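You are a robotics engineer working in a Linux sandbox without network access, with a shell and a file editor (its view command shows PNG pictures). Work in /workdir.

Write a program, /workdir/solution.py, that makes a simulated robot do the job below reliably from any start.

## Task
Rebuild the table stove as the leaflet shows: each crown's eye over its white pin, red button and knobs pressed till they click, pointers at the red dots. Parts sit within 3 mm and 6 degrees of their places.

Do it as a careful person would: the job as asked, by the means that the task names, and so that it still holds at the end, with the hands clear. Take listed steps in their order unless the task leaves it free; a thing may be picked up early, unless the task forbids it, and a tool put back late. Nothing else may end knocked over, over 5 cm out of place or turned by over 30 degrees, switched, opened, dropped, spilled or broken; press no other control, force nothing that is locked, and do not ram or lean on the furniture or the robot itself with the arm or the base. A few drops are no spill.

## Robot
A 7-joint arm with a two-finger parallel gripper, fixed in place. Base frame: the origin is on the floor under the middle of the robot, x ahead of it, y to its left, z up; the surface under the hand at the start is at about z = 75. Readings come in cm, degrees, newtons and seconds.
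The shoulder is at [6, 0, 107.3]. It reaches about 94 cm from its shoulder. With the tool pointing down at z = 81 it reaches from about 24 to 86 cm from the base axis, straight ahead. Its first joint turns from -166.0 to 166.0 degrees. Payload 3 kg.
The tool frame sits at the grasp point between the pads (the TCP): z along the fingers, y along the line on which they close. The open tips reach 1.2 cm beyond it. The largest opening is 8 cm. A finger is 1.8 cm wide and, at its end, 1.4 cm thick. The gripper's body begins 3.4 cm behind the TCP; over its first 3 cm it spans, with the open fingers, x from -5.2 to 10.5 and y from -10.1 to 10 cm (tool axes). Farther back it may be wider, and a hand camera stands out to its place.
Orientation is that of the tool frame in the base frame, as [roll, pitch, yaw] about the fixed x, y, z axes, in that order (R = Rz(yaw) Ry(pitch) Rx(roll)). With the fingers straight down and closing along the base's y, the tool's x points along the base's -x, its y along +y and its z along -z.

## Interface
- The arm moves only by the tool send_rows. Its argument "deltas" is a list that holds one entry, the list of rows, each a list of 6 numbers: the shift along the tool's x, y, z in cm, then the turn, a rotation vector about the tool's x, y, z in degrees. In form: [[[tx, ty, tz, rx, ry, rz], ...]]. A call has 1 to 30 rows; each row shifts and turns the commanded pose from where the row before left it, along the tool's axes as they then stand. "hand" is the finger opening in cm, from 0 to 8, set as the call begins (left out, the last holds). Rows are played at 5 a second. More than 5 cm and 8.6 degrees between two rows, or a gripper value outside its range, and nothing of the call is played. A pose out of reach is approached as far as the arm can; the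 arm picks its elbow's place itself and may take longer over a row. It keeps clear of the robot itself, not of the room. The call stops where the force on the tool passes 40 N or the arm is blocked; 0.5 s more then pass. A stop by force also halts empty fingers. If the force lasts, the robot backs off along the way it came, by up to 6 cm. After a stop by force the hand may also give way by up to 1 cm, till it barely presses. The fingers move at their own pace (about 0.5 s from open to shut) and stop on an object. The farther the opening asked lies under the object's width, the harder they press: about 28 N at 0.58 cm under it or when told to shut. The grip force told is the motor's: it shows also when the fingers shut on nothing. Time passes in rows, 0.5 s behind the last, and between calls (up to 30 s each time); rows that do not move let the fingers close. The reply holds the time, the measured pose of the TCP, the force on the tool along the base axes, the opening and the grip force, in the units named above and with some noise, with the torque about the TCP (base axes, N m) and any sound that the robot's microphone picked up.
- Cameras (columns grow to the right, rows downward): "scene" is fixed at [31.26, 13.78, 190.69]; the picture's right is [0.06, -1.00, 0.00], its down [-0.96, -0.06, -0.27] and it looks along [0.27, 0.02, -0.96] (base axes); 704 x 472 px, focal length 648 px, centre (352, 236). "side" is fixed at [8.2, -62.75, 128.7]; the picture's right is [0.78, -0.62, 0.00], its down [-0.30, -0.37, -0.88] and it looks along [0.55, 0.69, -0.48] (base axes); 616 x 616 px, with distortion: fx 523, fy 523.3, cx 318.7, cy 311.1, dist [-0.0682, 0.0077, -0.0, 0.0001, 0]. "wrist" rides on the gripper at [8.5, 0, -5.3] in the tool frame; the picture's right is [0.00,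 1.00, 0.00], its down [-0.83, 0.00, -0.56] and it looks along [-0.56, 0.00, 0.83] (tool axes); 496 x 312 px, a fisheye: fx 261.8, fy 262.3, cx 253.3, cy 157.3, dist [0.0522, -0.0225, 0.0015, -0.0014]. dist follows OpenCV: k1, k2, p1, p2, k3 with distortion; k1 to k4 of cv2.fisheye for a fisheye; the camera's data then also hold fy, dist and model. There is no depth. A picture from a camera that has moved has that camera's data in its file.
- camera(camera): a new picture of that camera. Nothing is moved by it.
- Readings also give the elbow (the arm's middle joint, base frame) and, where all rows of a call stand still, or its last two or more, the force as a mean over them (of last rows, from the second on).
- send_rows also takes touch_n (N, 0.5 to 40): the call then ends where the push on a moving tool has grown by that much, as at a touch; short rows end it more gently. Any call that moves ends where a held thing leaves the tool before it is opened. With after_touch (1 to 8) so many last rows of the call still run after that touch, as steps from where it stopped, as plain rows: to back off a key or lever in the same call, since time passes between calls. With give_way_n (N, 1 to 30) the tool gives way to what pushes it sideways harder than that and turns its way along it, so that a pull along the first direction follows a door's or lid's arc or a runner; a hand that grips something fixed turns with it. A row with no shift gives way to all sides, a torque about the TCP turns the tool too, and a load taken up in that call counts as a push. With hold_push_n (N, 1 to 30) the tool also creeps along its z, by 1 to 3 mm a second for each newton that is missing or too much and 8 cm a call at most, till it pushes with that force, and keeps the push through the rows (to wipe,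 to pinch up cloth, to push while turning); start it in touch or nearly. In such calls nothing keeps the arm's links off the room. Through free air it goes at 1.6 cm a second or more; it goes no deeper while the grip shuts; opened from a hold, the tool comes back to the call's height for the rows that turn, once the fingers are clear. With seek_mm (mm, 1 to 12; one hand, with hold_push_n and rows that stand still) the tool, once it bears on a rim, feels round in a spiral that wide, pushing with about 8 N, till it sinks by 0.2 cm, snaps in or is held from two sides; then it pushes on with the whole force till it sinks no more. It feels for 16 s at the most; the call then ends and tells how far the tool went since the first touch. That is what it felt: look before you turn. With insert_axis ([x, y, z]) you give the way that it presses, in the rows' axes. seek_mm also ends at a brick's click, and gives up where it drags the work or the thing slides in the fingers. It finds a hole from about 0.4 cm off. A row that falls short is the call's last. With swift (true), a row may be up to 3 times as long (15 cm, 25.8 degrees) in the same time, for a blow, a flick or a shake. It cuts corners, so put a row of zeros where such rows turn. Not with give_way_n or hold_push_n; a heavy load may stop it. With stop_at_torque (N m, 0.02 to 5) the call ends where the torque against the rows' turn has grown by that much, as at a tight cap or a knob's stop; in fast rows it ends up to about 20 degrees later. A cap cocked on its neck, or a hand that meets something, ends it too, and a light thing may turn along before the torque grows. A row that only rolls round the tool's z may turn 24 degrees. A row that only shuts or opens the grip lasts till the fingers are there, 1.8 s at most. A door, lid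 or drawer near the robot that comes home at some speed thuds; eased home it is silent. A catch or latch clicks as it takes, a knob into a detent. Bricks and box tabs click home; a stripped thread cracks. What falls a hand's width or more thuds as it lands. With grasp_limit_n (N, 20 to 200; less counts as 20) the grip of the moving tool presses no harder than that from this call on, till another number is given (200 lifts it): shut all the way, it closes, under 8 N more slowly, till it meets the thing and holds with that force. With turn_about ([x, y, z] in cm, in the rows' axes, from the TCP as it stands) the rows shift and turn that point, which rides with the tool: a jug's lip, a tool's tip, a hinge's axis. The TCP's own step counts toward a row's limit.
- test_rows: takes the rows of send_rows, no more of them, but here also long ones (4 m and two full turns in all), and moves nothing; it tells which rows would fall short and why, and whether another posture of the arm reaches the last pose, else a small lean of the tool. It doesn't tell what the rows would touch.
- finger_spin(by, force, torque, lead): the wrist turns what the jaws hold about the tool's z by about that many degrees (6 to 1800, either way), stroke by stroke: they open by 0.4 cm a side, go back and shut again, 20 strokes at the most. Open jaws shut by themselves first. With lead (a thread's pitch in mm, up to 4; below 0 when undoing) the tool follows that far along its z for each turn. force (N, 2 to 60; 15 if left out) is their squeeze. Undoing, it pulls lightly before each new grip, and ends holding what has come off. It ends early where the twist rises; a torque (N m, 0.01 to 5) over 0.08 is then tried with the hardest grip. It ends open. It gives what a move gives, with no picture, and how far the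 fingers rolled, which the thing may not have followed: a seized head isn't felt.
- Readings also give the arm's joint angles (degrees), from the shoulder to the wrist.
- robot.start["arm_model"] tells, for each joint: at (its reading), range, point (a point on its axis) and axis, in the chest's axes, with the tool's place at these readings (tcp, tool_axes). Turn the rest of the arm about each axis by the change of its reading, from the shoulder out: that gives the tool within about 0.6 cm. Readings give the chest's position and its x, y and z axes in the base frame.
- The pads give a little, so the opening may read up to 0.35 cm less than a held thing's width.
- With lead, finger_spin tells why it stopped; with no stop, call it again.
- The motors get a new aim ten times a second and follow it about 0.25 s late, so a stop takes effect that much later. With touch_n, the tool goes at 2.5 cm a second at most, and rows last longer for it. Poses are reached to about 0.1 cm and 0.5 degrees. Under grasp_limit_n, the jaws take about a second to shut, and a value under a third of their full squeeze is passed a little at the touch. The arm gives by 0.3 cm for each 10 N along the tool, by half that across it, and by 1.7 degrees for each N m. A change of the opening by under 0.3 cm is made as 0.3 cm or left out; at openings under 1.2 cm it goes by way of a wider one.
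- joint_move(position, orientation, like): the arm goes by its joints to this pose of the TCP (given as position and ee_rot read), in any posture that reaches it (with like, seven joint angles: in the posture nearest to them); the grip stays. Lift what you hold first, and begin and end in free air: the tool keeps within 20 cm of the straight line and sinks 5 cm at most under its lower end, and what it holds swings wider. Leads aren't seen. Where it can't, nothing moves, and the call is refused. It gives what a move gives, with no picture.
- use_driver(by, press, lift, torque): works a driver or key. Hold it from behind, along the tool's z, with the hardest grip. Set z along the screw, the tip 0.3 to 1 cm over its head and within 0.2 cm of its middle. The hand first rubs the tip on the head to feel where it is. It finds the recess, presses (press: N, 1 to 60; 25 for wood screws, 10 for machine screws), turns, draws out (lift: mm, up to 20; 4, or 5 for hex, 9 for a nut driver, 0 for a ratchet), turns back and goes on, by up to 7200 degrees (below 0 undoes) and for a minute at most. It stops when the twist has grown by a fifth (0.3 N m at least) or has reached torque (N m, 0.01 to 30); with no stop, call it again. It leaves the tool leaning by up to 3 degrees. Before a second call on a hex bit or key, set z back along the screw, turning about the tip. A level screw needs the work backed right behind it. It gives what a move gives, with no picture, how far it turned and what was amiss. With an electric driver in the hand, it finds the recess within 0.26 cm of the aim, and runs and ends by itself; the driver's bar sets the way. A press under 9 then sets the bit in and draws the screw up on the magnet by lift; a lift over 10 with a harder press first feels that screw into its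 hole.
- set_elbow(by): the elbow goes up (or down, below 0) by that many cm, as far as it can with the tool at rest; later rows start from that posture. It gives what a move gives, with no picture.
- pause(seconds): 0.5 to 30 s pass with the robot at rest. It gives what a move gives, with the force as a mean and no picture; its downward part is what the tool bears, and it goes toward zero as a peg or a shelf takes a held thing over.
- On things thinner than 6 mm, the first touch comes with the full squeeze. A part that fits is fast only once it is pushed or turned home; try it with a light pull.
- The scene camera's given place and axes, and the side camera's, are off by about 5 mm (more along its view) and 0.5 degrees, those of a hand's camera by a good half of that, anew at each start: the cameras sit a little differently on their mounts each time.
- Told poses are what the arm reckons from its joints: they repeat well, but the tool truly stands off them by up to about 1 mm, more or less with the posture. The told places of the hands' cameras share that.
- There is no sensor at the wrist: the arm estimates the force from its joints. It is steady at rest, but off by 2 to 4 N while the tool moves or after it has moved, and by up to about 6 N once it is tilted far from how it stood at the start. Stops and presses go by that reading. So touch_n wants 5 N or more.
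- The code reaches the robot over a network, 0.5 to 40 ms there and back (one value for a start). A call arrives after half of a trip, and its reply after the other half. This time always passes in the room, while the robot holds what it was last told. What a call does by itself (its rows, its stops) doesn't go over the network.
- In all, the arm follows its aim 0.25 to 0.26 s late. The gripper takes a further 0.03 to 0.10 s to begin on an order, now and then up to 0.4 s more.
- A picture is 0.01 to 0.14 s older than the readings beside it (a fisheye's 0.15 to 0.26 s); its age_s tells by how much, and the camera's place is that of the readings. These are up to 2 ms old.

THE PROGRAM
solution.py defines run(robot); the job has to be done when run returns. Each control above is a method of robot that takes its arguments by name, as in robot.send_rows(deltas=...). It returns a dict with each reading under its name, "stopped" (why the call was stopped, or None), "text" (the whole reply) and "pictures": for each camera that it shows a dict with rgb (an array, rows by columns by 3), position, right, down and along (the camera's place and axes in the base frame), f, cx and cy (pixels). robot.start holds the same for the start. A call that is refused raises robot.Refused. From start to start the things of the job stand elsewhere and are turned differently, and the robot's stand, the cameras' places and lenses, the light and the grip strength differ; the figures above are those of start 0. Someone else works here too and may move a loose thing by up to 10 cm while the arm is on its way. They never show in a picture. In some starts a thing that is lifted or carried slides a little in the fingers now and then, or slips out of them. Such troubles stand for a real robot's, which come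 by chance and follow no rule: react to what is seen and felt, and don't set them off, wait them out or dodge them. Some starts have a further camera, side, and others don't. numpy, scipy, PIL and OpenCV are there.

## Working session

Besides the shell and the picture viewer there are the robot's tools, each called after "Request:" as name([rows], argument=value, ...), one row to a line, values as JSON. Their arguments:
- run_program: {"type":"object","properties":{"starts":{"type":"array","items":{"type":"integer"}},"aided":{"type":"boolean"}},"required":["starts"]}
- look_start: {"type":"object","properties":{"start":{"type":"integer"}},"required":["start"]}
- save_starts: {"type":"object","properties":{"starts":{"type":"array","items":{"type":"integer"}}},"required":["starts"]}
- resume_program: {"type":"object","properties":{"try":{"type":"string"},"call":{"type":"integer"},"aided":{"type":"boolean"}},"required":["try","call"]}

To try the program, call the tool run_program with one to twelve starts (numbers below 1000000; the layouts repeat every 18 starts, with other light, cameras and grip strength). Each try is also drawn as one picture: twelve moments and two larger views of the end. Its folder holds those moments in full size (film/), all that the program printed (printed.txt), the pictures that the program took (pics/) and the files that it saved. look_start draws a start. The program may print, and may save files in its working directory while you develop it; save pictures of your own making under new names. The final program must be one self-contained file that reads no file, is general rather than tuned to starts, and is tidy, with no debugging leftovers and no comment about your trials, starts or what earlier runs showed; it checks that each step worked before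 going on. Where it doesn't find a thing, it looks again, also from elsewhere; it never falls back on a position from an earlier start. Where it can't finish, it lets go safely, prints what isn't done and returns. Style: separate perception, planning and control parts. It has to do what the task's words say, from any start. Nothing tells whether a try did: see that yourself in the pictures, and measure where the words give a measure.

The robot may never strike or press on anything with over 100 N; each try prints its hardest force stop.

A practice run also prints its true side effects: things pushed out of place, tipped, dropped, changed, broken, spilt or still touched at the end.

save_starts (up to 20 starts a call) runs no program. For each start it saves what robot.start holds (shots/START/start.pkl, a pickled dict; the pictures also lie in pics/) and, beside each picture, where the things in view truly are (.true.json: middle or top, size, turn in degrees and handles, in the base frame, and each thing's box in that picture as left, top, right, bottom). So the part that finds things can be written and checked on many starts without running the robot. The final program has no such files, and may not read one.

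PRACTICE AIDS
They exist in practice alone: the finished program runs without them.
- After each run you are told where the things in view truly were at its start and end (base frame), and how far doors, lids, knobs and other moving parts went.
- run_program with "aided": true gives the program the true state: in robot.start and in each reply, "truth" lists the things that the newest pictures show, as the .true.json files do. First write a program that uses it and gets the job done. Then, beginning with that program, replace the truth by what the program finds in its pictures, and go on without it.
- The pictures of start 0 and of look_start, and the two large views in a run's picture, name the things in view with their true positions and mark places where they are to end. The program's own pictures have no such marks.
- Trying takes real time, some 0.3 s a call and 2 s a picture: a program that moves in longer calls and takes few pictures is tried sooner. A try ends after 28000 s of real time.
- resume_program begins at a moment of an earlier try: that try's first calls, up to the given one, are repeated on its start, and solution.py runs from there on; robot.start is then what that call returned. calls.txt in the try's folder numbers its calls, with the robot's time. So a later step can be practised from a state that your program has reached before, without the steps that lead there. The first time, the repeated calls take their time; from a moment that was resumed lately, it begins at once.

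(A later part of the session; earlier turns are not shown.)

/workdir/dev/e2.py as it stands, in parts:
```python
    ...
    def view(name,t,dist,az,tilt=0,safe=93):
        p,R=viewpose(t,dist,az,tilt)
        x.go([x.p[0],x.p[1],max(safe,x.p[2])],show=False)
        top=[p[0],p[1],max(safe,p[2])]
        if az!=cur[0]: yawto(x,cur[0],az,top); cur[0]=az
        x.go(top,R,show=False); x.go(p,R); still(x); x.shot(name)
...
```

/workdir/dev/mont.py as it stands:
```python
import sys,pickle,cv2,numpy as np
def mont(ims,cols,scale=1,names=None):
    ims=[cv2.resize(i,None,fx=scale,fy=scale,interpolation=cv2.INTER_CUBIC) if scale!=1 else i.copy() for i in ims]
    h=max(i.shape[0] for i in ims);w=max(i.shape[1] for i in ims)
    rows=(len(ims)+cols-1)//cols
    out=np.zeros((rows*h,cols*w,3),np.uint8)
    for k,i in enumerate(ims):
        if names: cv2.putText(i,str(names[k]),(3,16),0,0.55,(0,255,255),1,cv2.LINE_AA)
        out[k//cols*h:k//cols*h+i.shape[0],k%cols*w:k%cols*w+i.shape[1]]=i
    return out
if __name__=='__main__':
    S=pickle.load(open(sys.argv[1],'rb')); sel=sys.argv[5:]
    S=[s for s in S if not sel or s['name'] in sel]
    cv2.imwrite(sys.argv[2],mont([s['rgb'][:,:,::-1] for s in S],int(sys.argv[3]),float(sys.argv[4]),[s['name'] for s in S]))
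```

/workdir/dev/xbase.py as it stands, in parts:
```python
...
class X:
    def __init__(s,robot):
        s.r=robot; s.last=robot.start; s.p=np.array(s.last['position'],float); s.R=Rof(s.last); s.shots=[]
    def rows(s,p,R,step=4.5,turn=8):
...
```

View /workdir/v/a.png

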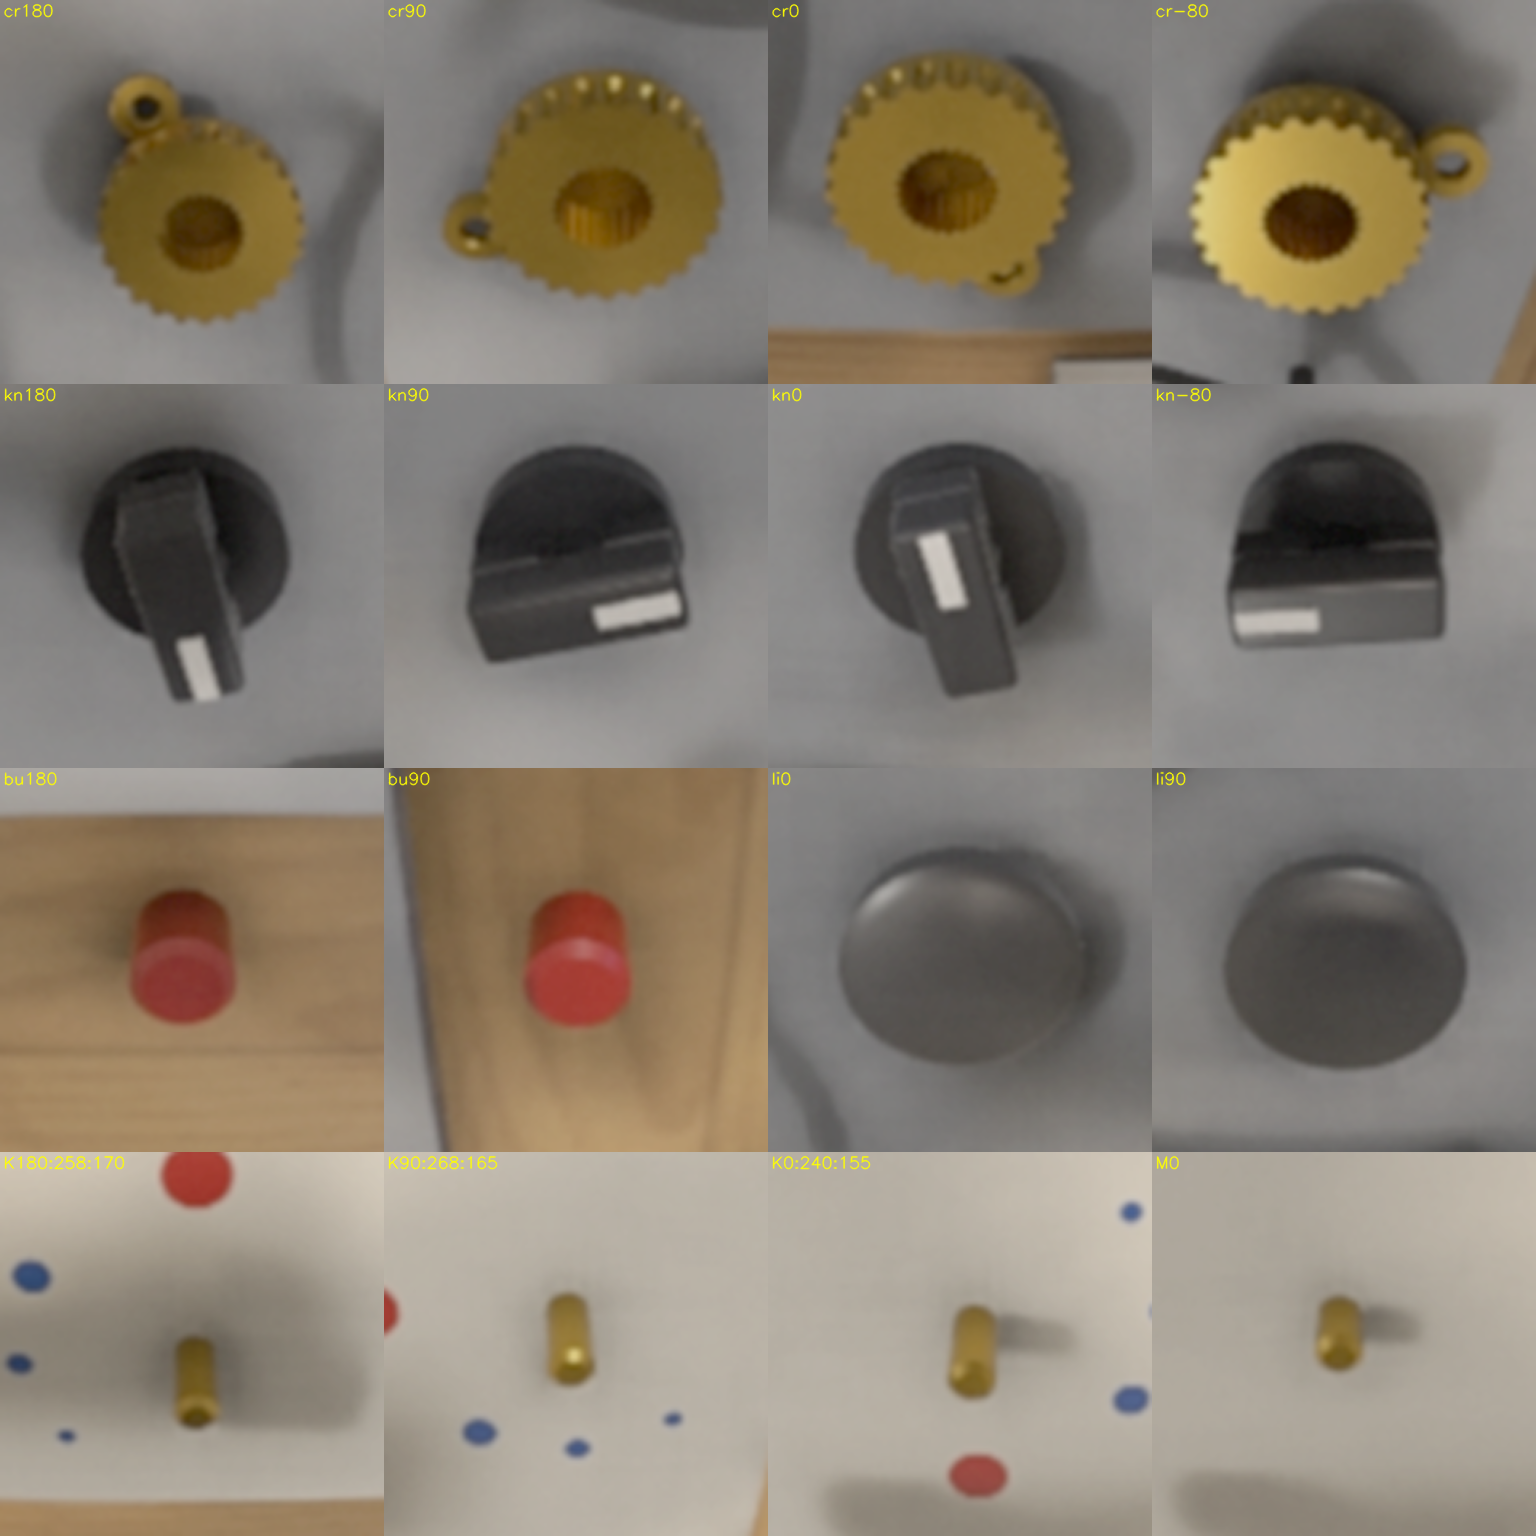

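View /workdir/v/b.png

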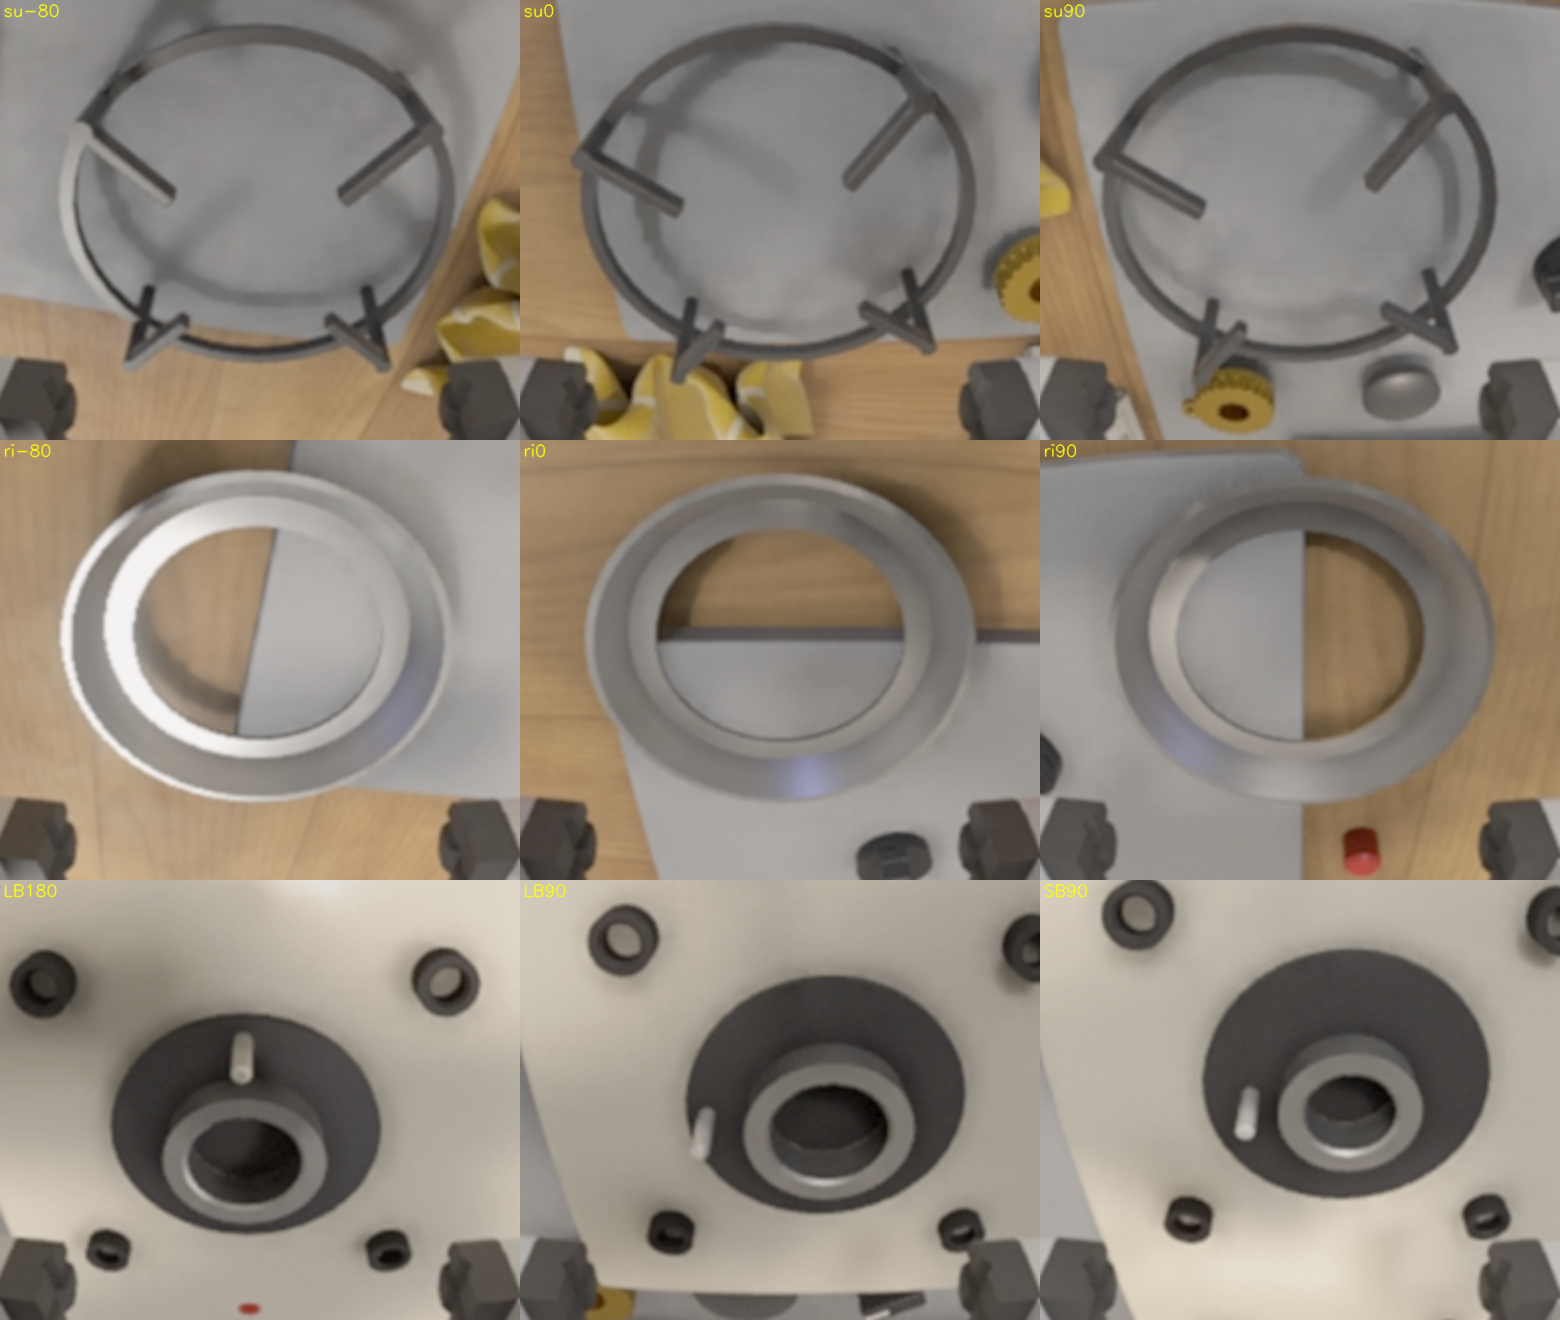

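View /workdir/v/c.png

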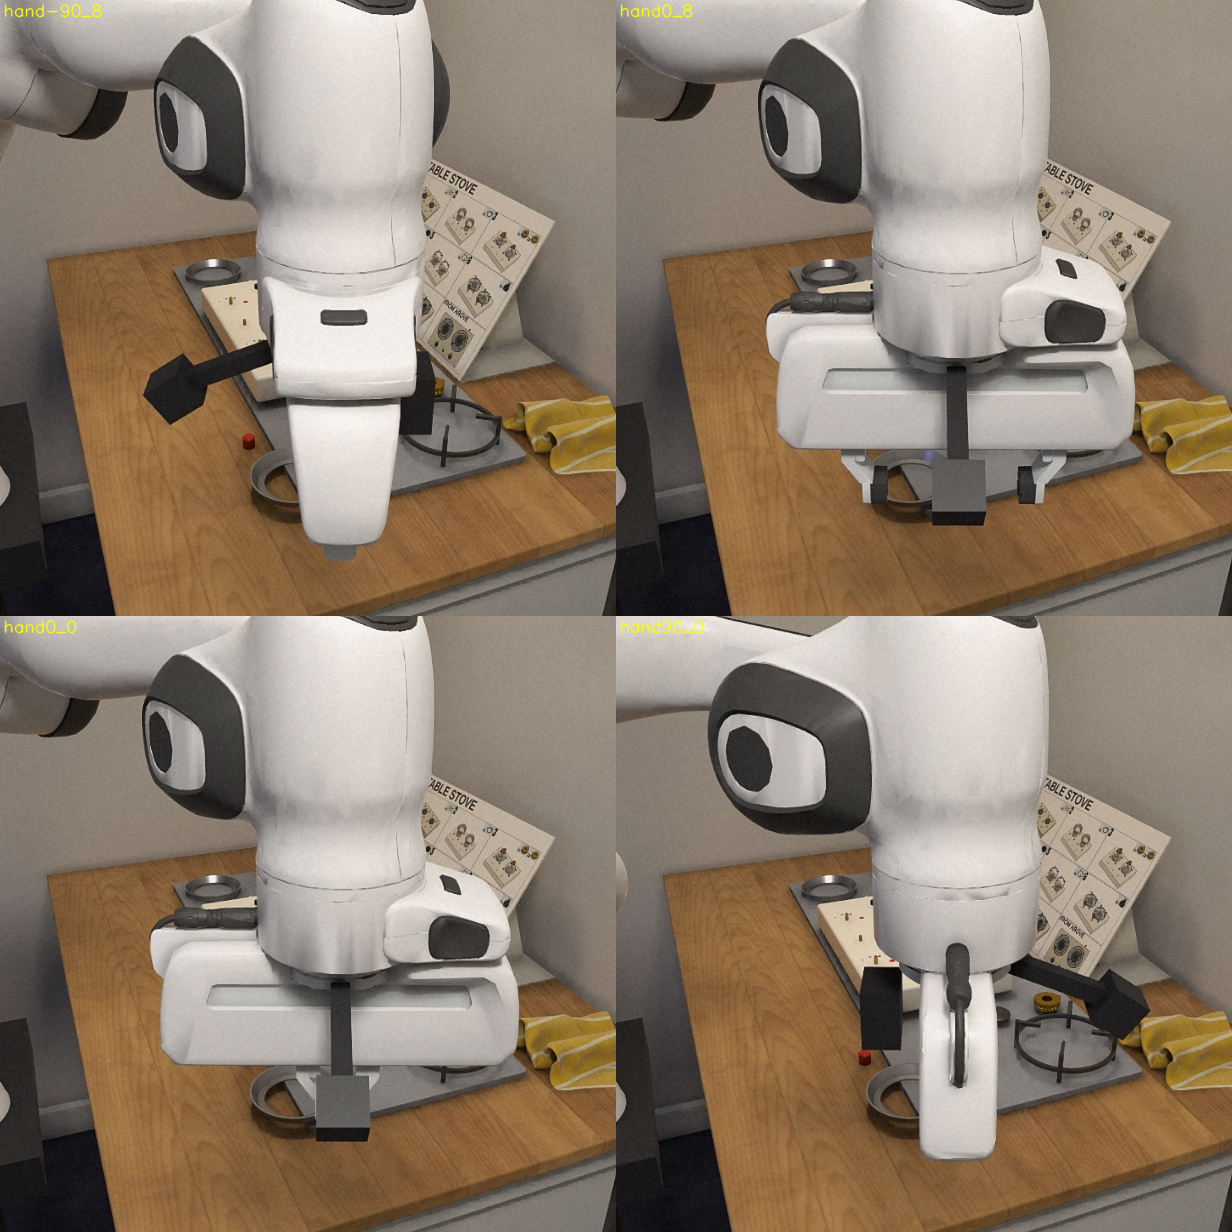

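```bash
cd /workdir; mkdir -p src; cat > src/a_geometry.py <<'EOF'
# ============================================================================
# Geometry: rigid poses and solids (lengths in cm, poses as 4 x 4 matrices)
# ============================================================================

UP = np.array([0.0, 0.0, 1.0])


def pose(position=(0, 0, 0), rotation=None):
    T = np.eye(4)
    T[:3, 3] = position
    if rotation is not None:
        T[:3, :3] = rotation
    return T


def shift(x=0.0, y=0.0, z=0.0):
    return pose((x, y, z))


def turn(axis, degrees):
    """Rotation about the coordinate axis "x", "y" or "z"."""
    c, s = math.cos(math.radians(degrees)), math.sin(math.radians(degrees))
    i, j = {"x": (1, 2), "y": (2, 0), "z": (0, 1)}[axis]
    T = np.eye(4)
    T[i, i], T[i, j], T[j, i], T[j, j] = c, -s, s, c
    return T


def twist(vector):
    """Pose from a shift and a rotation vector in radians."""
    return pose(vector[:3], Rotation.from_rotvec(vector[3:]).as_matrix())


def untwist(T):
    return np.r_[T[:3, 3], Rotation.from_matrix(T[:3, :3]).as_rotvec()]


def inverse(T):
    return pose(-T[:3, :3].T @ T[:3, 3], T[:3, :3].T)


def carry(T, points):
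    return np.asarray(points) @ T[:3, :3].T + T[:3, 3]


def unit(v):
    return v / (np.linalg.norm(v, axis=-1, keepdims=True) + 1e-12)


def gap(A, B):
    """Distance (cm) and angle (degrees) between two poses."""
    d = untwist(inverse(A) @ B)
    return np.linalg.norm(d[:3]), math.degrees(np.linalg.norm(d[3:]))


def angle_between(a, b):
    return math.degrees(math.acos(np.clip(unit(a) @ unit(b), -1, 1)))


def lean_of(T):
    return angle_between(T[:3, 2], UP)


def yaw_of(T):
    return math.degrees(math.atan2(T[1, 0] - T[0, 1], T[0, 0] + T[1, 1]))


def wrap(degrees, period=360.0):
    return (degrees + period / 2) % period - period / 2


def blend(A, B, share):
    return A @ twist(untwist(inverse(A) @ B) * share)


def spread(length, step):
    """Evenly spaced shares of an interval, about one step apart."""
    n = max(1, int(length / step + 0.6))
    return (np.arange(n) + 0.5) / n


class Solid:
    """A piece of a model, placed by `frame`.

    `tone` tells whether its outline is darker (-1) or lighter (+1) than what
    lies behind it (0: either); `trust` weighs its edges in a fit.  `edges`
    gives rows of point, tangent, outward direction and an outline flag.
    """

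    def __init__(self, frame, tone, trust):
        self.frame = np.eye(4) if frame is None else frame
        self.back = inverse(self.frame)
        self.tone, self.trust = tone, trust


class Lathe(Solid):
    """A turned solid; its (radius, height) profile runs counter-clockwise."""

    def __init__(self, profile, frame=None, tone=0, trust=1.0, creases=()):
        super().__init__(frame, tone, trust)
        self.start = np.array(profile, float)
        self.run = np.roll(self.start, -1, axis=0) - self.start
        self.normal = unit(self.run[:, ::-1] * [1, -1])
        self.creases = creases
        low, high = self.start[:, 1].min(), self.start[:, 1].max()
        self.middle = np.array([0, 0, (low + high) / 2])
        self.bound = math.hypot(self.start[:, 0].max(), (high - low) / 2)

    def edges(self, eye, step):
        rows = []
        for k, (r, z) in enumerate(self.start):
            if r > 0:
                rows.append(self._rim(k, r, z, eye, step))
            if abs(self.run[k, 1]) > 1e-6 and r + self.run[k, 0] / 2 > 0:
                rows.append(self._limbs(k, eye, step))
        return np.vstack(rows)

    def _rim(self, k, r, z, eye, step):
        a = 2 * np.pi * spread(max(2 * np.pi * r, 10 * step), step)
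        radial = np.c_[np.cos(a), np.sin(a), 0 * a]
        point = radial * r + UP * z
        n0, n1 = (radial * n[0] + UP * n[1] for n in (self.normal[k - 1], self.normal[k]))
        front0, front1 = (np.sum(n * (eye - point), axis=1) > 0 for n in (n0, n1))
        outline = front0 != front1
        keep = outline | (front0 & front1 & (k in self.creases))
        along = np.c_[-radial[:, 1], radial[:, 0], 0 * a]
        return np.c_[point, along, unit(n0 + n1), outline][keep]

    def _limbs(self, k, eye, step):
        (r, z), (nr, nz) = self.start[k], self.normal[k]
        cosine = (nr * r + nz * (z - eye[2])) / (nr * math.hypot(*eye[:2]) + 1e-9)
        length = np.linalg.norm(self.run[k])
        if abs(cosine) >= 1 or nr < 0 or length < step / 2:
            return np.empty((0, 10))
        rows, share = [], spread(length, step)[:, None]
        for side in (-1, 1):
            a = math.atan2(eye[1], eye[0]) + side * math.acos(cosine)
            radial = np.array([math.cos(a), math.sin(a), 0])
            run = radial * self.run[k, 0] + UP * self.run[k, 1]
            rest = np.r_[unit(run), radial * nr + UP * nz, 1]
            rows.append(np.c_[radial * r + UP * z + share * run, np.tile(rest, (len(share), 1))])
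        return np.vstack(rows)

    def hides(self, points, eye):
        """Which points the solid hides from the eye."""
        p, d = points[:, :, None], (eye - points)[:, :, None]
        (r0, z0), (dr, dz) = self.start.T, self.run.T
        dz = np.where(np.abs(dz) < 1e-4, 1e-4, dz)
        a, b = r0 + dr / dz * (p[:, 2] - z0), dr / dz * d[:, 2]
        qa = d[:, 0] ** 2 + d[:, 1] ** 2 - b * b
        qb = p[:, 0] * d[:, 0] + p[:, 1] * d[:, 1] - a * b
        square = qb * qb - qa * (p[:, 0] ** 2 + p[:, 1] ** 2 - a * a)
        root = np.sqrt(np.maximum(square, 0))
        hit = np.zeros(len(points), bool)
        for sign in (-1, 1):
            t = (sign * root - qb) / (qa + 1e-12)
            share = (p[:, 2] + t * d[:, 2] - z0) / dz
            hit |= ((square > 0) & (t > 0) & (t < 1) & (share >= 0) & (share <= 1)).any(axis=1)
        return hit

    def distance(self, points):
        """Signed distance of points from the surface."""
        q = np.c_[np.hypot(points[:, 0], points[:, 1]), points[:, 2]][:, None] - self.start
        share = np.clip((q * self.run).sum(2) / (self.run ** 2).sum(1), 0, 1)
        far = np.linalg.norm(q - share[:, :, None] * self.run, axis=2)
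        far[:, self.start[:, 0] + self.run[:, 0] / 2 <= 0] = np.inf
        rise = q[:, :, 1] / np.where(self.run[:, 1] == 0, 1e-12, self.run[:, 1])
        crossings = ((rise >= 0) & (rise < 1) & (q[:, :, 0] < rise * self.run[:, 0])).sum(1)
        return far.min(1) * np.where(crossings % 2, -1, 1)

    def skin(self, step):
        """Points spread over the surface."""
        rows = []
        for start, run in zip(self.start, self.run):
            count = math.ceil(np.linalg.norm(run) / step)
            for r, z in start + np.arange(count)[:, None] / count * run:
                a = 2 * np.pi * spread(2 * np.pi * r + step, step)
                rows.append(np.c_[r * np.cos(a), r * np.sin(a), z + 0 * a])
        return np.vstack(rows)


class Box(Solid):
    """A box between two corners of its frame."""

    def __init__(self, low, high, frame=None, tone=0, trust=1.0, creases=False):
        super().__init__(frame, tone, trust)
        self.middle = (np.array(high, float) + low) / 2
        self.half = np.abs(np.array(high, float) - low) / 2
        self.bound = np.linalg.norm(self.half)
        self.creases = creases

    def edges(self, eye, step):
        rows, axes = [np.empty((0, 10))], np.eye(3)
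        for k, si, sj in itertools.product(range(3), (-1, 1), (-1, 1)):
            i, j = (k + 1) % 3, (k + 2) % 3
            out = si * axes[i] + sj * axes[j]
            centre = self.middle + out * self.half
            front_i, front_j = si * (eye - centre)[i] > 0, sj * (eye - centre)[j] > 0
            outline = front_i != front_j
            if (outline or (front_i and self.creases)) and self.half[k] > step / 4:
                offset = (2 * spread(2 * self.half[k], step) - 1)[:, None] * self.half[k]
                rest = np.r_[axes[k], unit(out), outline]
                rows.append(np.c_[centre + offset * axes[k], np.tile(rest, (len(offset), 1))])
        return np.vstack(rows)

    def hides(self, points, eye):
        d = eye - points
        d[np.abs(d) < 1e-9] = 1e-9
        t0, t1 = (self.middle - self.half - points) / d, (self.middle + self.half - points) / d
        enter, leave = np.minimum(t0, t1).max(1), np.maximum(t0, t1).min(1)
        return (enter < leave) & (leave > 0) & (enter < 1)

    def distance(self, points):
        q = np.abs(points - self.middle) - self.half
        return np.linalg.norm(np.maximum(q, 0), axis=1) + np.minimum(q.max(1), 0)

    def skin(self, step):
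        ticks = [np.linspace(-1, 1, math.ceil(2 * h / step) + 1) for h in self.half]
        grid = np.stack(np.meshgrid(*ticks), -1).reshape(-1, 3)
        return self.middle + grid[np.abs(grid).max(1) > 0.999] * self.half


def disc(radius, low, high, **look):
    return Lathe([(0, low), (radius, low), (radius, high), (0, high)], **look)


def tube(inner, outer, low, high, **look):
    return Lathe([(inner, low), (outer, low), (outer, high), (inner, high)], **look)


class Model:
    """Solids that move as one."""

    def __init__(self, solids):
        self.solids = solids
        self.centres = np.array([carry(s.frame, s.middle) for s in solids])
        self.bounds = np.array([s.bound for s in solids])
        self.bound = (np.linalg.norm(self.centres, axis=1) + self.bounds).max()

    def edges(self, eye, step):
        """Edge samples facing the eye: point, tangent, outward, tone, trust."""
        rows = []
        for s in self.solids:
            if s.trust > 0:
                e, R = s.edges(carry(s.back, eye), step), s.frame[:3, :3]
                rows.append(np.c_[carry(s.frame, e[:, :3]), e[:, 3:6] @ R.T, e[:, 6:9] @ R.T,
                                  e[:, 9] * s.tone, s.trust * (0.5 + 0.5 * e[:, 9])])
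        return np.vstack(rows)

    def hides(self, points, eye):
        hidden = np.zeros(len(points), bool)
        rays, offsets = unit(points - eye), self.centres - eye
        aside = (offsets ** 2).sum(1) - (rays @ offsets.T) ** 2
        for s, near in zip(self.solids, (aside < self.bounds ** 2).T):
            near = near & ~hidden
            if near.any():
                hidden[near] = s.hides(carry(s.back, points[near]), carry(s.back, eye))
        return hidden

    def distance(self, points, limit):
        """Distance of each point from the model, up to a limit."""
        least = np.full(len(points), float(limit))
        for s, centre in zip(self.solids, self.centres):
            near = ((points - centre) ** 2).sum(1) < (s.bound + limit) ** 2
            if near.any():
                least[near] = np.minimum(least[near], s.distance(carry(s.back, points[near])))
        return least

    def skin(self, step):
        return np.vstack([carry(s.frame, s.skin(step)) for s in self.solids])
EOF
cat > src/0_head.py <<'EOF'
import itertools
import math

import cv2
import numpy as np
from scipy.spatial.transform import Rotation
EOF
cat > src/c_camera.py <<'EOF'
# ============================================================================
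# Perception: pictures, and fitting a model's edges to them
# ============================================================================

class View:
    """A picture, the camera that took it, and what is known to block it."""

    def __init__(self, picture, correction=None):
        self.rgb = np.asarray(picture["rgb"], np.float32)
        self.told = pose(picture["position"],
                         Rotation.from_matrix(np.column_stack(
                             [picture["right"], picture["down"], picture["along"]])).as_matrix())
        self.place(self.told if correction is None else self.told @ correction)
        self.focal = np.array([picture["f"], picture.get("fy", picture["f"])])
        self.centre = np.array([picture["cx"], picture["cy"]]) - 0.5
        self.fisheye = picture.get("model") == "fisheye"
        self.dist = np.r_[picture.get("dist", []), np.zeros(5)][:5]
        self.blockers = []
        smooth = cv2.GaussianBlur(self.rgb, (0, 0), 0.7)
        grey = smooth.mean(2, keepdims=True)
        self.signal = np.concatenate([grey, (smooth - grey) @ CHROMA], axis=2).astype(np.float32)
        self.grain = float(np.median(np.abs(np.diff(grey[:, :, 0], axis=1)))) + 0.15

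    def place(self, frame):
        self.frame, self.back, self.eye = frame, inverse(frame), frame[:3, 3]

    def project(self, points):
        p = carry(self.back, points)
        k = self.dist
        if self.fisheye:
            r = np.hypot(p[..., 0], p[..., 1]) + 1e-9
            t = np.minimum(np.arctan2(r, p[..., 2]), 1.5)
            s = t * t
            scale = t * (1 + s * (k[0] + s * (k[1] + s * (k[2] + s * k[3])))) / r
        else:
            depth = np.maximum(p[..., 2], 1e-3)
            s = np.minimum((p[..., 0] ** 2 + p[..., 1] ** 2) / depth ** 2, 2.0)
            scale = (1 + s * (k[0] + s * (k[1] + s * k[4]))) / depth
        return p[..., :2] * scale[..., None] * self.focal + self.centre

    def contains(self, pixels, margin=4):
        size = np.array(self.rgb.shape[1::-1])
        return ((pixels > margin) & (pixels < size - 1 - margin)).all(axis=-1)

    def sees(self, points):
        seen = self.contains(self.project(points))
        for model, T in self.blockers:
            if seen.any():
                back = inverse(T)
                seen[seen] = ~model.hides(carry(back, points[seen]), carry(back, self.eye))
        return seen

    def pixel_size(self, point):
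        return np.linalg.norm(point - self.eye) / self.focal[0]


CHROMA = 0.6 * np.array([[1.0, 0.6], [0.0, -1.2], [-1.0, 0.6]], np.float32)


def sample(image, pixels):
    pixels = np.asarray(pixels, np.float32)
    return cv2.remap(image, pixels, None, cv2.INTER_CUBIC, borderMode=cv2.BORDER_REPLICATE)


class Outline:
    """The edges that a model at pose T shows in a view."""

    def __init__(self, model, T, view, spacing=3.0, step=None):
        eye = carry(inverse(T), view.eye)
        e = model.edges(eye, step or spacing * view.pixel_size(T[:3, 3]))
        lifted = e[:, :3] + 0.02 * e[:, 6:9] + 0.03 * unit(eye - e[:, :3])
        seen = view.contains(view.project(carry(T, lifted)))
        seen[seen] = ~model.hides(lifted[seen], eye)
        self.whole = max(1.0, e[~seen | seen, 10].sum())
        seen[seen] = view.sees(carry(T, lifted[seen]))
        self.view, self.kept, e = view, seen, e[seen]
        self.points, self.tone, self.trust = e[:, :3], e[:, 9], e[:, 10]
        pixels = self.pixels(T)
        along, out = (view.project(carry(T, self.points + 0.01 * e[:, k:k + 3])) - pixels for k in (3, 6))
        self.normal = unit(along[:, ::-1] * [1, -1])
        self.normal *= np.where((self.normal * out).sum(1) < 0, -1, 1)[:, None]

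    def pixels(self, T):
        return self.view.project(carry(T, self.points))

    def search(self, T, reach):
        """Find the picture's edge across each sample, up to `reach` pixels away."""
        offsets = np.arange(-reach - 1.5, reach + 1.51, 0.5)
        pixels, along = self.pixels(T), self.normal[:, ::-1] * [1, -1]
        line = pixels[:, None] + offsets[:, None] * self.normal[:, None]
        left, mid, right = (sample(self.view.signal, line + s * along[:, None]) for s in (-1, 0, 1))
        profile = (left + mid + right) / 3
        slope = profile[:, 2:] - profile[:, :-2]
        size = np.linalg.norm(slope, axis=2)
        skew = np.linalg.norm(left - right, axis=2)[:, 1:-1] / 2
        contrast = size / (2 * self.view.grain + 0.015 * profile[:, 1:-1, 0])
        merit = contrast ** 2 / (1 + contrast ** 2) * size ** 2 / (size ** 2 + 4 * skew ** 2 + 1e-6)
        merit *= np.where(slope[:, :, 0] * self.tone[:, None] > 0.3 * size, 0.15, 1.0)
        before, at, after = size[:, :-2], size[:, 1:-1], size[:, 2:]
        merit = merit[:, 1:-1] * ((at >= before) & (at > after))
        where = offsets[2:-2] + 0.25 * (before - after) / np.minimum(before - 2 * at + after, -1e-6)
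        best = np.argmax(merit * at ** 0.3 * np.exp(-(offsets[2:-2] / reach) ** 2), axis=1)
        rows = np.arange(len(best))
        self.merit = merit[rows, best]
        self.target = pixels + np.where(self.merit > 0, where[rows, best], 0)[:, None] * self.normal

    def misses(self, T):
        return ((self.target - self.pixels(T)) * self.normal).sum(1)

    def slopes(self, T):
        """Change of each sample's place across its edge with a twist of T."""
        pixels = self.pixels(T)
        by_shift = np.column_stack([
            ((self.view.project(carry(T, self.points + 0.01 * axis)) - pixels) * self.normal).sum(1)
            for axis in np.eye(3)]) / 0.01
        return np.c_[by_shift, np.cross(self.points, by_shift)]

    def weights(self, misses, scale):
        return self.trust * self.merit / (1 + (misses / scale) ** 2) ** 2
EOF
cat > dev/lib.py <<'EOF'
import glob,pickle,sys,os,time
sys.path.insert(0,'/workdir/dev')
from mont import mont
for f in sorted(glob.glob('/workdir/src/*.py')): exec(compile(open(f).read(),f,'exec'))
def load(run): return {s['name']:s for s in pickle.load(open(glob.glob(f'/workdir/runs/{run}*/shots.pkl')[0],'rb'))}
def draw(view,items,centre=None,size=None,sc=3,gamma=0.65):
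    im=(255*(view.rgb[:,:,::-1]/255.)**gamma).astype(np.uint8)
    o=np.zeros(2)
    if centre is not None:
        c=view.project(np.array(centre,float)); o=np.round(c-size/2)
        im=cv2.warpAffine(im,np.float32([[1,0,-o[0]],[0,1,-o[1]]]),(size,size))
    im=cv2.resize(im,None,fx=sc,fy=sc,interpolation=cv2.INTER_CUBIC)
    for m,T in items:
        ol=Outline(m,T,view,3.0)
        if not len(ol.points): continue
        ol.search(T,2.0); ms=ol.misses(T)
        for p,me,d in zip(ol.pixels(T),ol.merit,ms):
            col=(0,255,0) if me>0.4 and abs(d)<0.7 else (0,0,255)
            q=((p-o+0.5)*sc-0.5)*8
            cv2.circle(im,(int(q[0]),int(q[1])),6,col,-1,cv2.LINE_AA,3)
    return im
def rect(view,T,half,res):
    hx,hy=(half,half) if np.isscalar(half) else half
    X,Y=np.meshgrid(np.arange(-hx,hx,res),np.arange(hy,-hy,-res))
    return np.clip(sample(view.rgb,view.project(carry(T,np.stack([X,Y,0*X],-1))))[:,:,::-1],0,255).astype(np.uint8)
EOF
cat > dev/t1.py <<'EOF'
exec(open('/workdir/dev/lib.py').read())
S=load('004')
T=shift(61.9,21,81.2)@turn('z',-90)
ims=[]
for n in ('S0','S180'):
    im=rect(View(S[n]),T,(20,14),0.025)
    for x in range(-20,21): cv2.line(im,(int((x+20)*40),0),(int((x+20)*40),1120),(0,200,0) if x%5 else (255,0,0),1)
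    for y in range(-14,15): cv2.line(im,(0,int((14-y)*40)),(1600,int((14-y)*40)),(0,200,0) if y%5!=0 else (255,0,0),1)
    ims.append(im)
cv2.imwrite('v/a.png',cv2.resize(cv2.addWeighted(ims[0],.5,ims[1],.5,0),None,fx=.8,fy=.8,interpolation=cv2.INTER_AREA))
for i in range(18):
    s=pickle.load(open(f'shots/{i}/start.pkl','rb')); p=s['pictures']['wrist']; v=View(p)
    Tt=pose(s['position'],Rotation.from_euler('xyz',s['ee_rot'],degrees=True).as_matrix())
    u=untwist(inverse(Tt)@v.told); print(i,u[:3].round(2),np.degrees(u[3:]).round(1),p['f'],p['fy'],p['cx'],p['cy'],p['dist'],round(v.grain,2))
EOF
python3 dev/t1.py
```

```text
0 [ 8.53  0.06 -5.29] [-26.7 -26.9  87.1] 261.8 262.3 253.3 157.3 [ 0.0522 -0.0225  0.0015 -0.0014] 1.29
1 [ 8.68  0.   -5.45] [-26.7 -26.8  87. ] 261.8 262.3 253.3 157.3 [ 0.0522 -0.0225  0.0015 -0.0014] 1.25
2 [ 8.62 -0.02 -5.45] [-26.7 -26.7  87. ] 261.8 262.3 253.3 157.3 [ 0.0522 -0.0225  0.0015 -0.0014] 0.84
3 [ 8.63 -0.06 -5.46] [-26.9 -26.8  87.2] 261.8 262.3 253.3 157.3 [ 0.0522 -0.0225  0.0015 -0.0014] 1.16
4 [ 8.62  0.05 -5.42] [-26.8 -26.8  87.2] 261.8 262.3 253.3 157.3 [ 0.0522 -0.0225  0.0015 -0.0014] 0.85
5 [ 8.66 -0.04 -5.43] [-26.8 -26.9  87.1] 261.8 262.3 253.3 157.3 [ 0.0522 -0.0225  0.0015 -0.0014] 1.03
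6 [ 8.56 -0.01 -5.43] [-26.8 -26.8  87.1] 261.8 262.3 253.3 157.3 [ 0.0522 -0.0225  0.0015 -0.0014] 1.02
7 [ 8.63  0.05 -5.47] [-26.8 -26.8  87.2] 261.8 262.3 253.3 157.3 [ 0.0522 -0.0225  0.0015 -0.0014] 0.9
8 [ 8.57  0.   -5.45] [-26.8 -26.9  87.1] 261.8 262.3 253.3 157.3 [ 0.0522 -0.0225  0.0015 -0.0014] 0.89
9 [ 8.62 -0.03 -5.47] [-26.7 -26.8  87.1] 261.8 262.3 253.3 157.3 [ 0.0522 -0.0225  0.0015 -0.0014] 0.89
10 [ 8.65 -0.01 -5.47] [-26.8 -26.9  87.1] 261.8 262.3 253.3 157.3 [ 0.0522 -0.0225  0.0015 -0.0014] 0.63
11 [ 8.59 -0.01 -5.45] [-26.8 -26.8  87.1] 261.8 262.3 253.3 157.3 [ 0.0522 -0.0225  0.0015 -0.0014] 0.99
12 [ 8.69 -0.   -5.44] [-26.9 -26.8  87. ] 261.8 262.3 253.3 157.3 [ 0.0522 -0.0225  0.0015 -0.0014] 0.8
13 [ 8.64 -0.   -5.46] [-26.7 -26.8  87.1] 261.8 262.3 253.3 157.3 [ 0.0522 -0.0225  0.0015 -0.0014] 0.64
14 [ 8.59 -0.01 -5.45] [-26.8 -26.7  87.1] 261.8 262.3 253.3 157.3 [ 0.0522 -0.0225  0.0015 -0.0014] 1.23
15 [ 8.6  -0.02 -5.42] [-26.9 -26.8  87. ] 261.8 262.3 253.3 157.3 [ 0.0522 -0.0225  0.0015 -0.0014] 0.99
16 [ 8.64 -0.01 -5.42] [-26.8 -26.8  86.9] 261.8 262.3 253.3 157.3 [ 0.0522 -0.0225  0.0015 -0.0014] 0.95
17 [ 8.57 -0.04 -5.42] [-26.8 -26.7  87. ] 261.8 262.3 253.3 157.3 [ 0.0522 -0.0225  0.0015 -0.0014] 0.79
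```

View /workdir/v/a.png

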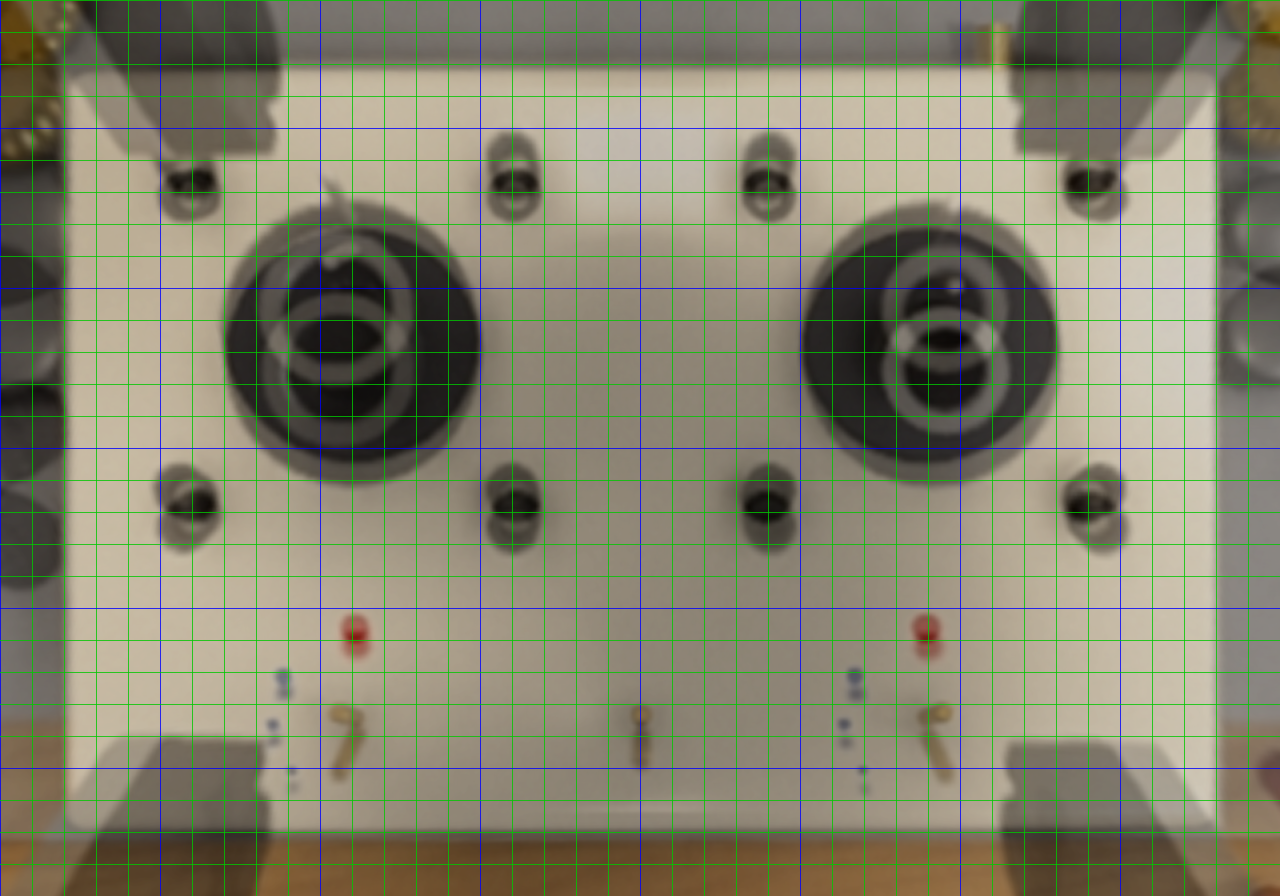

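```bash
cd /workdir; cat > dev/shapefit.py <<'EOF'
exec(open('/workdir/dev/lib.py').read())
MOUNT=pose((8.62,0,-5.45),Rotation.from_rotvec(np.radians([-26.8,-26.8,87.1])).as_matrix())
def fingers(w):
    return Model([Box((-1.05,s*(w/2-0.1),-1.4),(1.05,s*(w/2+1.6),1.3)) for s in (-1,1)]+[Box((-1.2,s*(w/2+0.3),-4),(1.2,s*(w/2+2.9),-0.8)) for s in (-1,1)])
def mkview(p,corr=None,w=8):
    v=View(p,corr); v.blockers=[(fingers(w),v.told@inverse(MOUNT))]; return v
def bundle(build,par,free,T,views,corr=None,cal=False,sched=(6,4,3,2,2,1.5,1.5,1.5),sig_pose=(5,5,5,1,1,1),sv=(0.03,0.0007),spacing=2.5,bias=True,verbose=True):
    par=dict(par); corr=np.eye(4) if corr is None else corr; dv=[np.zeros(6) for v in views]; T0=T.copy(); b=0.
    nf=len(free); n=6+6+nf+1+6*len(views)
    for reach in sched:
        m=build(par); ms=[build({**par,k:par[k]+1e-4}) for k in free]
        H=np.zeros((n,n)); g=np.zeros(n); stats=[]
        for i,v in enumerate(views):
            v.place(v.told@corr@twist(dv[i]))
            step=spacing*v.pixel_size(T[:3,3])
            ol=Outline(m,T,v,step=step); ol.search(T,reach); r=ol.misses(T)+b*ol.tone; w=ol.weights(r,max(reach*0.6,0.8))/0.5**2
            J=np.zeros((len(r),n)); Js=ol.slopes(T); J[:,:6]=Js
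            A=inverse(T)@v.frame; R=A[:3,:3]; t=A[:3,3]
            Jc=-np.c_[Js[:,:3]@R,(Js[:,3:]-np.cross(t,Js[:,:3]))@R]
            if cal: J[:,6:12]=Jc
            J[:,13+nf+6*i:19+nf+6*i]=Jc
            eye=carry(inverse(T),v.eye); e0=m.edges(eye,step)
            for k,mk in enumerate(ms):
                e=mk.edges(eye,step)
                if e.shape==e0.shape:
                    d=(e-e0)[ol.kept,:3]/1e-4; d[np.linalg.norm(d,axis=1)>30]=0
                    J[:,12+k]=(d*Js[:,:3]).sum(1)
            if bias: J[:,12+nf]=-ol.tone
            H+=J.T@(J*w[:,None]); g+=J.T@(w*r); good=(ol.merit>.4)&(np.abs(r)<1)
            stats.append(f'{good.mean():.2f}/{np.sqrt((r[good]**2).mean()):.2f}')
        P=np.r_[1/np.array(sig_pose)**2,[1/.3**2]*3,[1/.01**2]*3,[1/.1**2]*nf,1/.3**2,([1/sv[0]**2]*3+[1/sv[1]**2]*3)*len(views)]
        x0=np.r_[untwist(inverse(T0)@T),np.zeros(6),np.zeros(nf),b,np.concatenate(dv)]
        C=np.linalg.inv(H+np.diag(P)); d=C@(g-P*x0)
        T=T@twist(d[:6]); corr=corr@twist(d[6:12]); b+=d[12+nf]
        for k,nm in enumerate(free): par[nm]+=d[12+k]
        for i in range(len(views)): dv[i]+=d[13+nf+6*i:19+nf+6*i]
    for i,v in enumerate(views): v.place(v.told@corr@twist(dv[i]))
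    if verbose:
        s=np.sqrt(np.diag(C))
        print('pose',T[:3,3].round(3),'yaw',round(yaw_of(T),2),'lean',round(lean_of(T),2),'bias',round(b,2))
        if cal: u=untwist(corr); print('corr',u[:3].round(3),np.degrees(u[3:]).round(2),s[6:9].round(3))
        print(' '.join(f'{k}={par[k]:.3f}({s[12+i]*1000:.0f})' for i,k in enumerate(free))); print(' '.join(stats))
        print('view dev rms',np.array(dv)[:,:3].std(0).round(3),np.degrees(np.array(dv)[:,3:].std(0)).round(3))
    return par,T,corr,dv
EOF
cat > dev/t2.py <<'EOF'
exec(open('/workdir/dev/shapefit.py').read())
S=load('004')
def stove(p):
    g=type('P',(),p); o=[]
    for s,ro,ri,py in ((-1,g.Lo,g.Li,g.Lp),(1,g.So,g.Si,g.Sp)):
        B=shift(s*g.bx,g.by)
        o.append(disc(g.dr,0,g.dh,frame=B,tone=-1))
        o.append(Lathe([(ri,g.cb),(0,g.cb),(0,g.dh),(ro,g.dh),(ro,g.ch),(ri,g.ch)],B,creases=(4,5),trust=g.t))
        o.append(disc(g.pr,g.dh,g.ph,frame=B@shift(0,py),trust=g.t))
        for a in (45,135,225,315): o.append(tube(g.si,g.so,0,g.sh,frame=B@turn('z',a)@shift(g.sr),tone=-1))
        K=shift(s*g.kx,g.ky)
        o.append(Lathe([(0,0),(g.kr,0),(g.kr,g.kh-.1),(g.kr-.1,g.kh),(0,g.kh)],K,tone=-1))
        o.append(disc(g.rr,0,0.02,frame=K@shift(0,g.ry),tone=-1))
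        for a,r in ((g.a1,g.r1),(g.a2,g.r2),(g.a3,g.r3)): o.append(disc(r,0,0.02,frame=K@turn('z',a*10)@shift(g.br),tone=-1))
    o.append(Lathe([(0,0),(g.mr,0),(g.mr,g.mh-.1),(g.mr-.1,g.mh),(0,g.mh)],shift(0,g.my),tone=-1))
    return Model(o)
par=dict(bx=9,by=3.3,dr=4,dh=0.1,Lo=2.25,Li=1.6,Lp=3.3,So=1.95,Si=1.25,Sp=2.6,cb=0.3,ch=1.2,pr=.2,ph=2.3,si=.45,so=.8,sh=.6,sr=7.07,kx=9,ky=-8.5,kr=.3,kh=1.4,rr=.45,ry=2.6,a1=14,a2=18.5,a3=23,r1=.28,r2=.22,r3=.15,br=2.6,mr=.3,mh=1.0,my=-8.5,t=0)
T=shift(61.9,21,81.5)@turn('z',-90)
V=[mkview(S[n]) for n in S if n[0]=='S' and n[1]!='B']
par,T,corr,dv=bundle(stove,par,[],T,V,cal=True,sched=(8,6,4,3))
free=[k for k in par if k not in('t','by','cb')]
par,T,corr,dv=bundle(stove,par,free,T,V,corr,cal=True,sched=(4,3,2))
names=[n for n in S if n[0] in'SKM' or n[:2]=='LB']
V=[mkview(S[n]) for n in names]
par['t']=1
par,T,corr,dv=bundle(stove,par,free,T,V,corr,cal=True,sched=(6,5,4,4,3,2,2,1.5,1.5))
pickle.dump((par,T,corr),open('dev/stove.pkl','wb'))
m=stove(par)
cv2.imwrite('v/a.png',mont([draw(V[names.index(n)],[(m,T)],sc=1.6) for n in('S0','LB180','SB90','K90')],2))
EOF
time python3 dev/t2.py
```

```text
pose [61.791 20.969 81.145] yaw -89.88 lean 0.46 bias -0.15
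corr [ 0.143 -0.171 -0.115] [ 0.33 -0.31 -0.19] [0.104 0.122 0.274]

0.86/0.47 0.81/0.44 0.82/0.47 0.86/0.45 0.86/0.45
view dev rms [0.028 0.039 0.014] [0.047 0.038 0.036]
pose [61.785 20.966 81.24 ] yaw -89.9 lean 0.05 bias -0.5
corr [ 0.099 -0.166 -0.089] [ 0.18 -0.23 -0.15] [0.104 0.13  0.274]
bx=8.907(39) dr=3.966(18) dh=0.387(13) Lo=2.250(100) Li=1.600(100) Lp=3.300(100) So=1.950(100) Si=1.250(100) Sp=2.600(100) ch=1.200(100) pr=0.200(100) ph=2.300(100) si=0.440(8) so=0.822(8) sh=0.661(13) sr=7.086(31) kx=8.907(39) ky=-8.548(51) kr=0.324(9) kh=1.403(23) rr=0.476(10) ry=2.788(15) a1=14.830(56) a2=18.476(22) a3=22.032(26) r1=0.308(20) r2=0.226(10) r3=0.212(12) br=2.573(13) mr=0.324(9) mh=0.985(34) my=-8.548(52)
0.94/0.19 0.93/0.18 0.94/0.19 0.96/0.21 0.95/0.17
view dev rms [0.011 0.012 0.007] [0.009 0.012 0.007]
pose [61.753 20.974 81.729] yaw -89.99 lean 0.04 bias -0.42
corr [ 0.112  0.04  -0.232] [ 0.18 -0.29 -0.07] [0.01  0.05  0.078]
bx=8.804(6) dr=3.905(3) dh=0.403(3) Lo=2.212(2) Li=1.611(3) Lp=3.301(5) So=1.810(2) Si=1.220(3) Sp=2.605(4) ch=1.395(3) pr=0.224(2) ph=1.985(10) si=0.478(2) so=0.804(1) sh=0.694(3) sr=7.001(5) kx=8.803(6) ky=-8.403(8) kr=0.304(2) kh=1.406(5) rr=0.463(2) ry=2.753(3) a1=14.996(8) a2=18.495(8) a3=22.002(9) r1=0.270(2) r2=0.202(3) r3=0.156(3) br=2.549(3) mr=0.304(2) mh=0.997(7) my=-8.403(8)
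0.89/0.22 0.91/0.25 0.92/0.23 0.96/0.23 0.93/0.23 0.89/0.24 0.89/0.23 0.83/0.23 0.89/0.29 0.90/0.22 0.84/0.23 0.91/0.21 0.89/0.24 0.97/0.21 0.90/0.25 0.88/0.19 0.87/0.28 0.90/0.17 0.91/0.22 0.98/0.17
view dev rms [0.013 0.011 0.01 ] [0.021 0.014 0.011]
real	0m47.004s
user	1m7.409s
sys	0m0.174s
```

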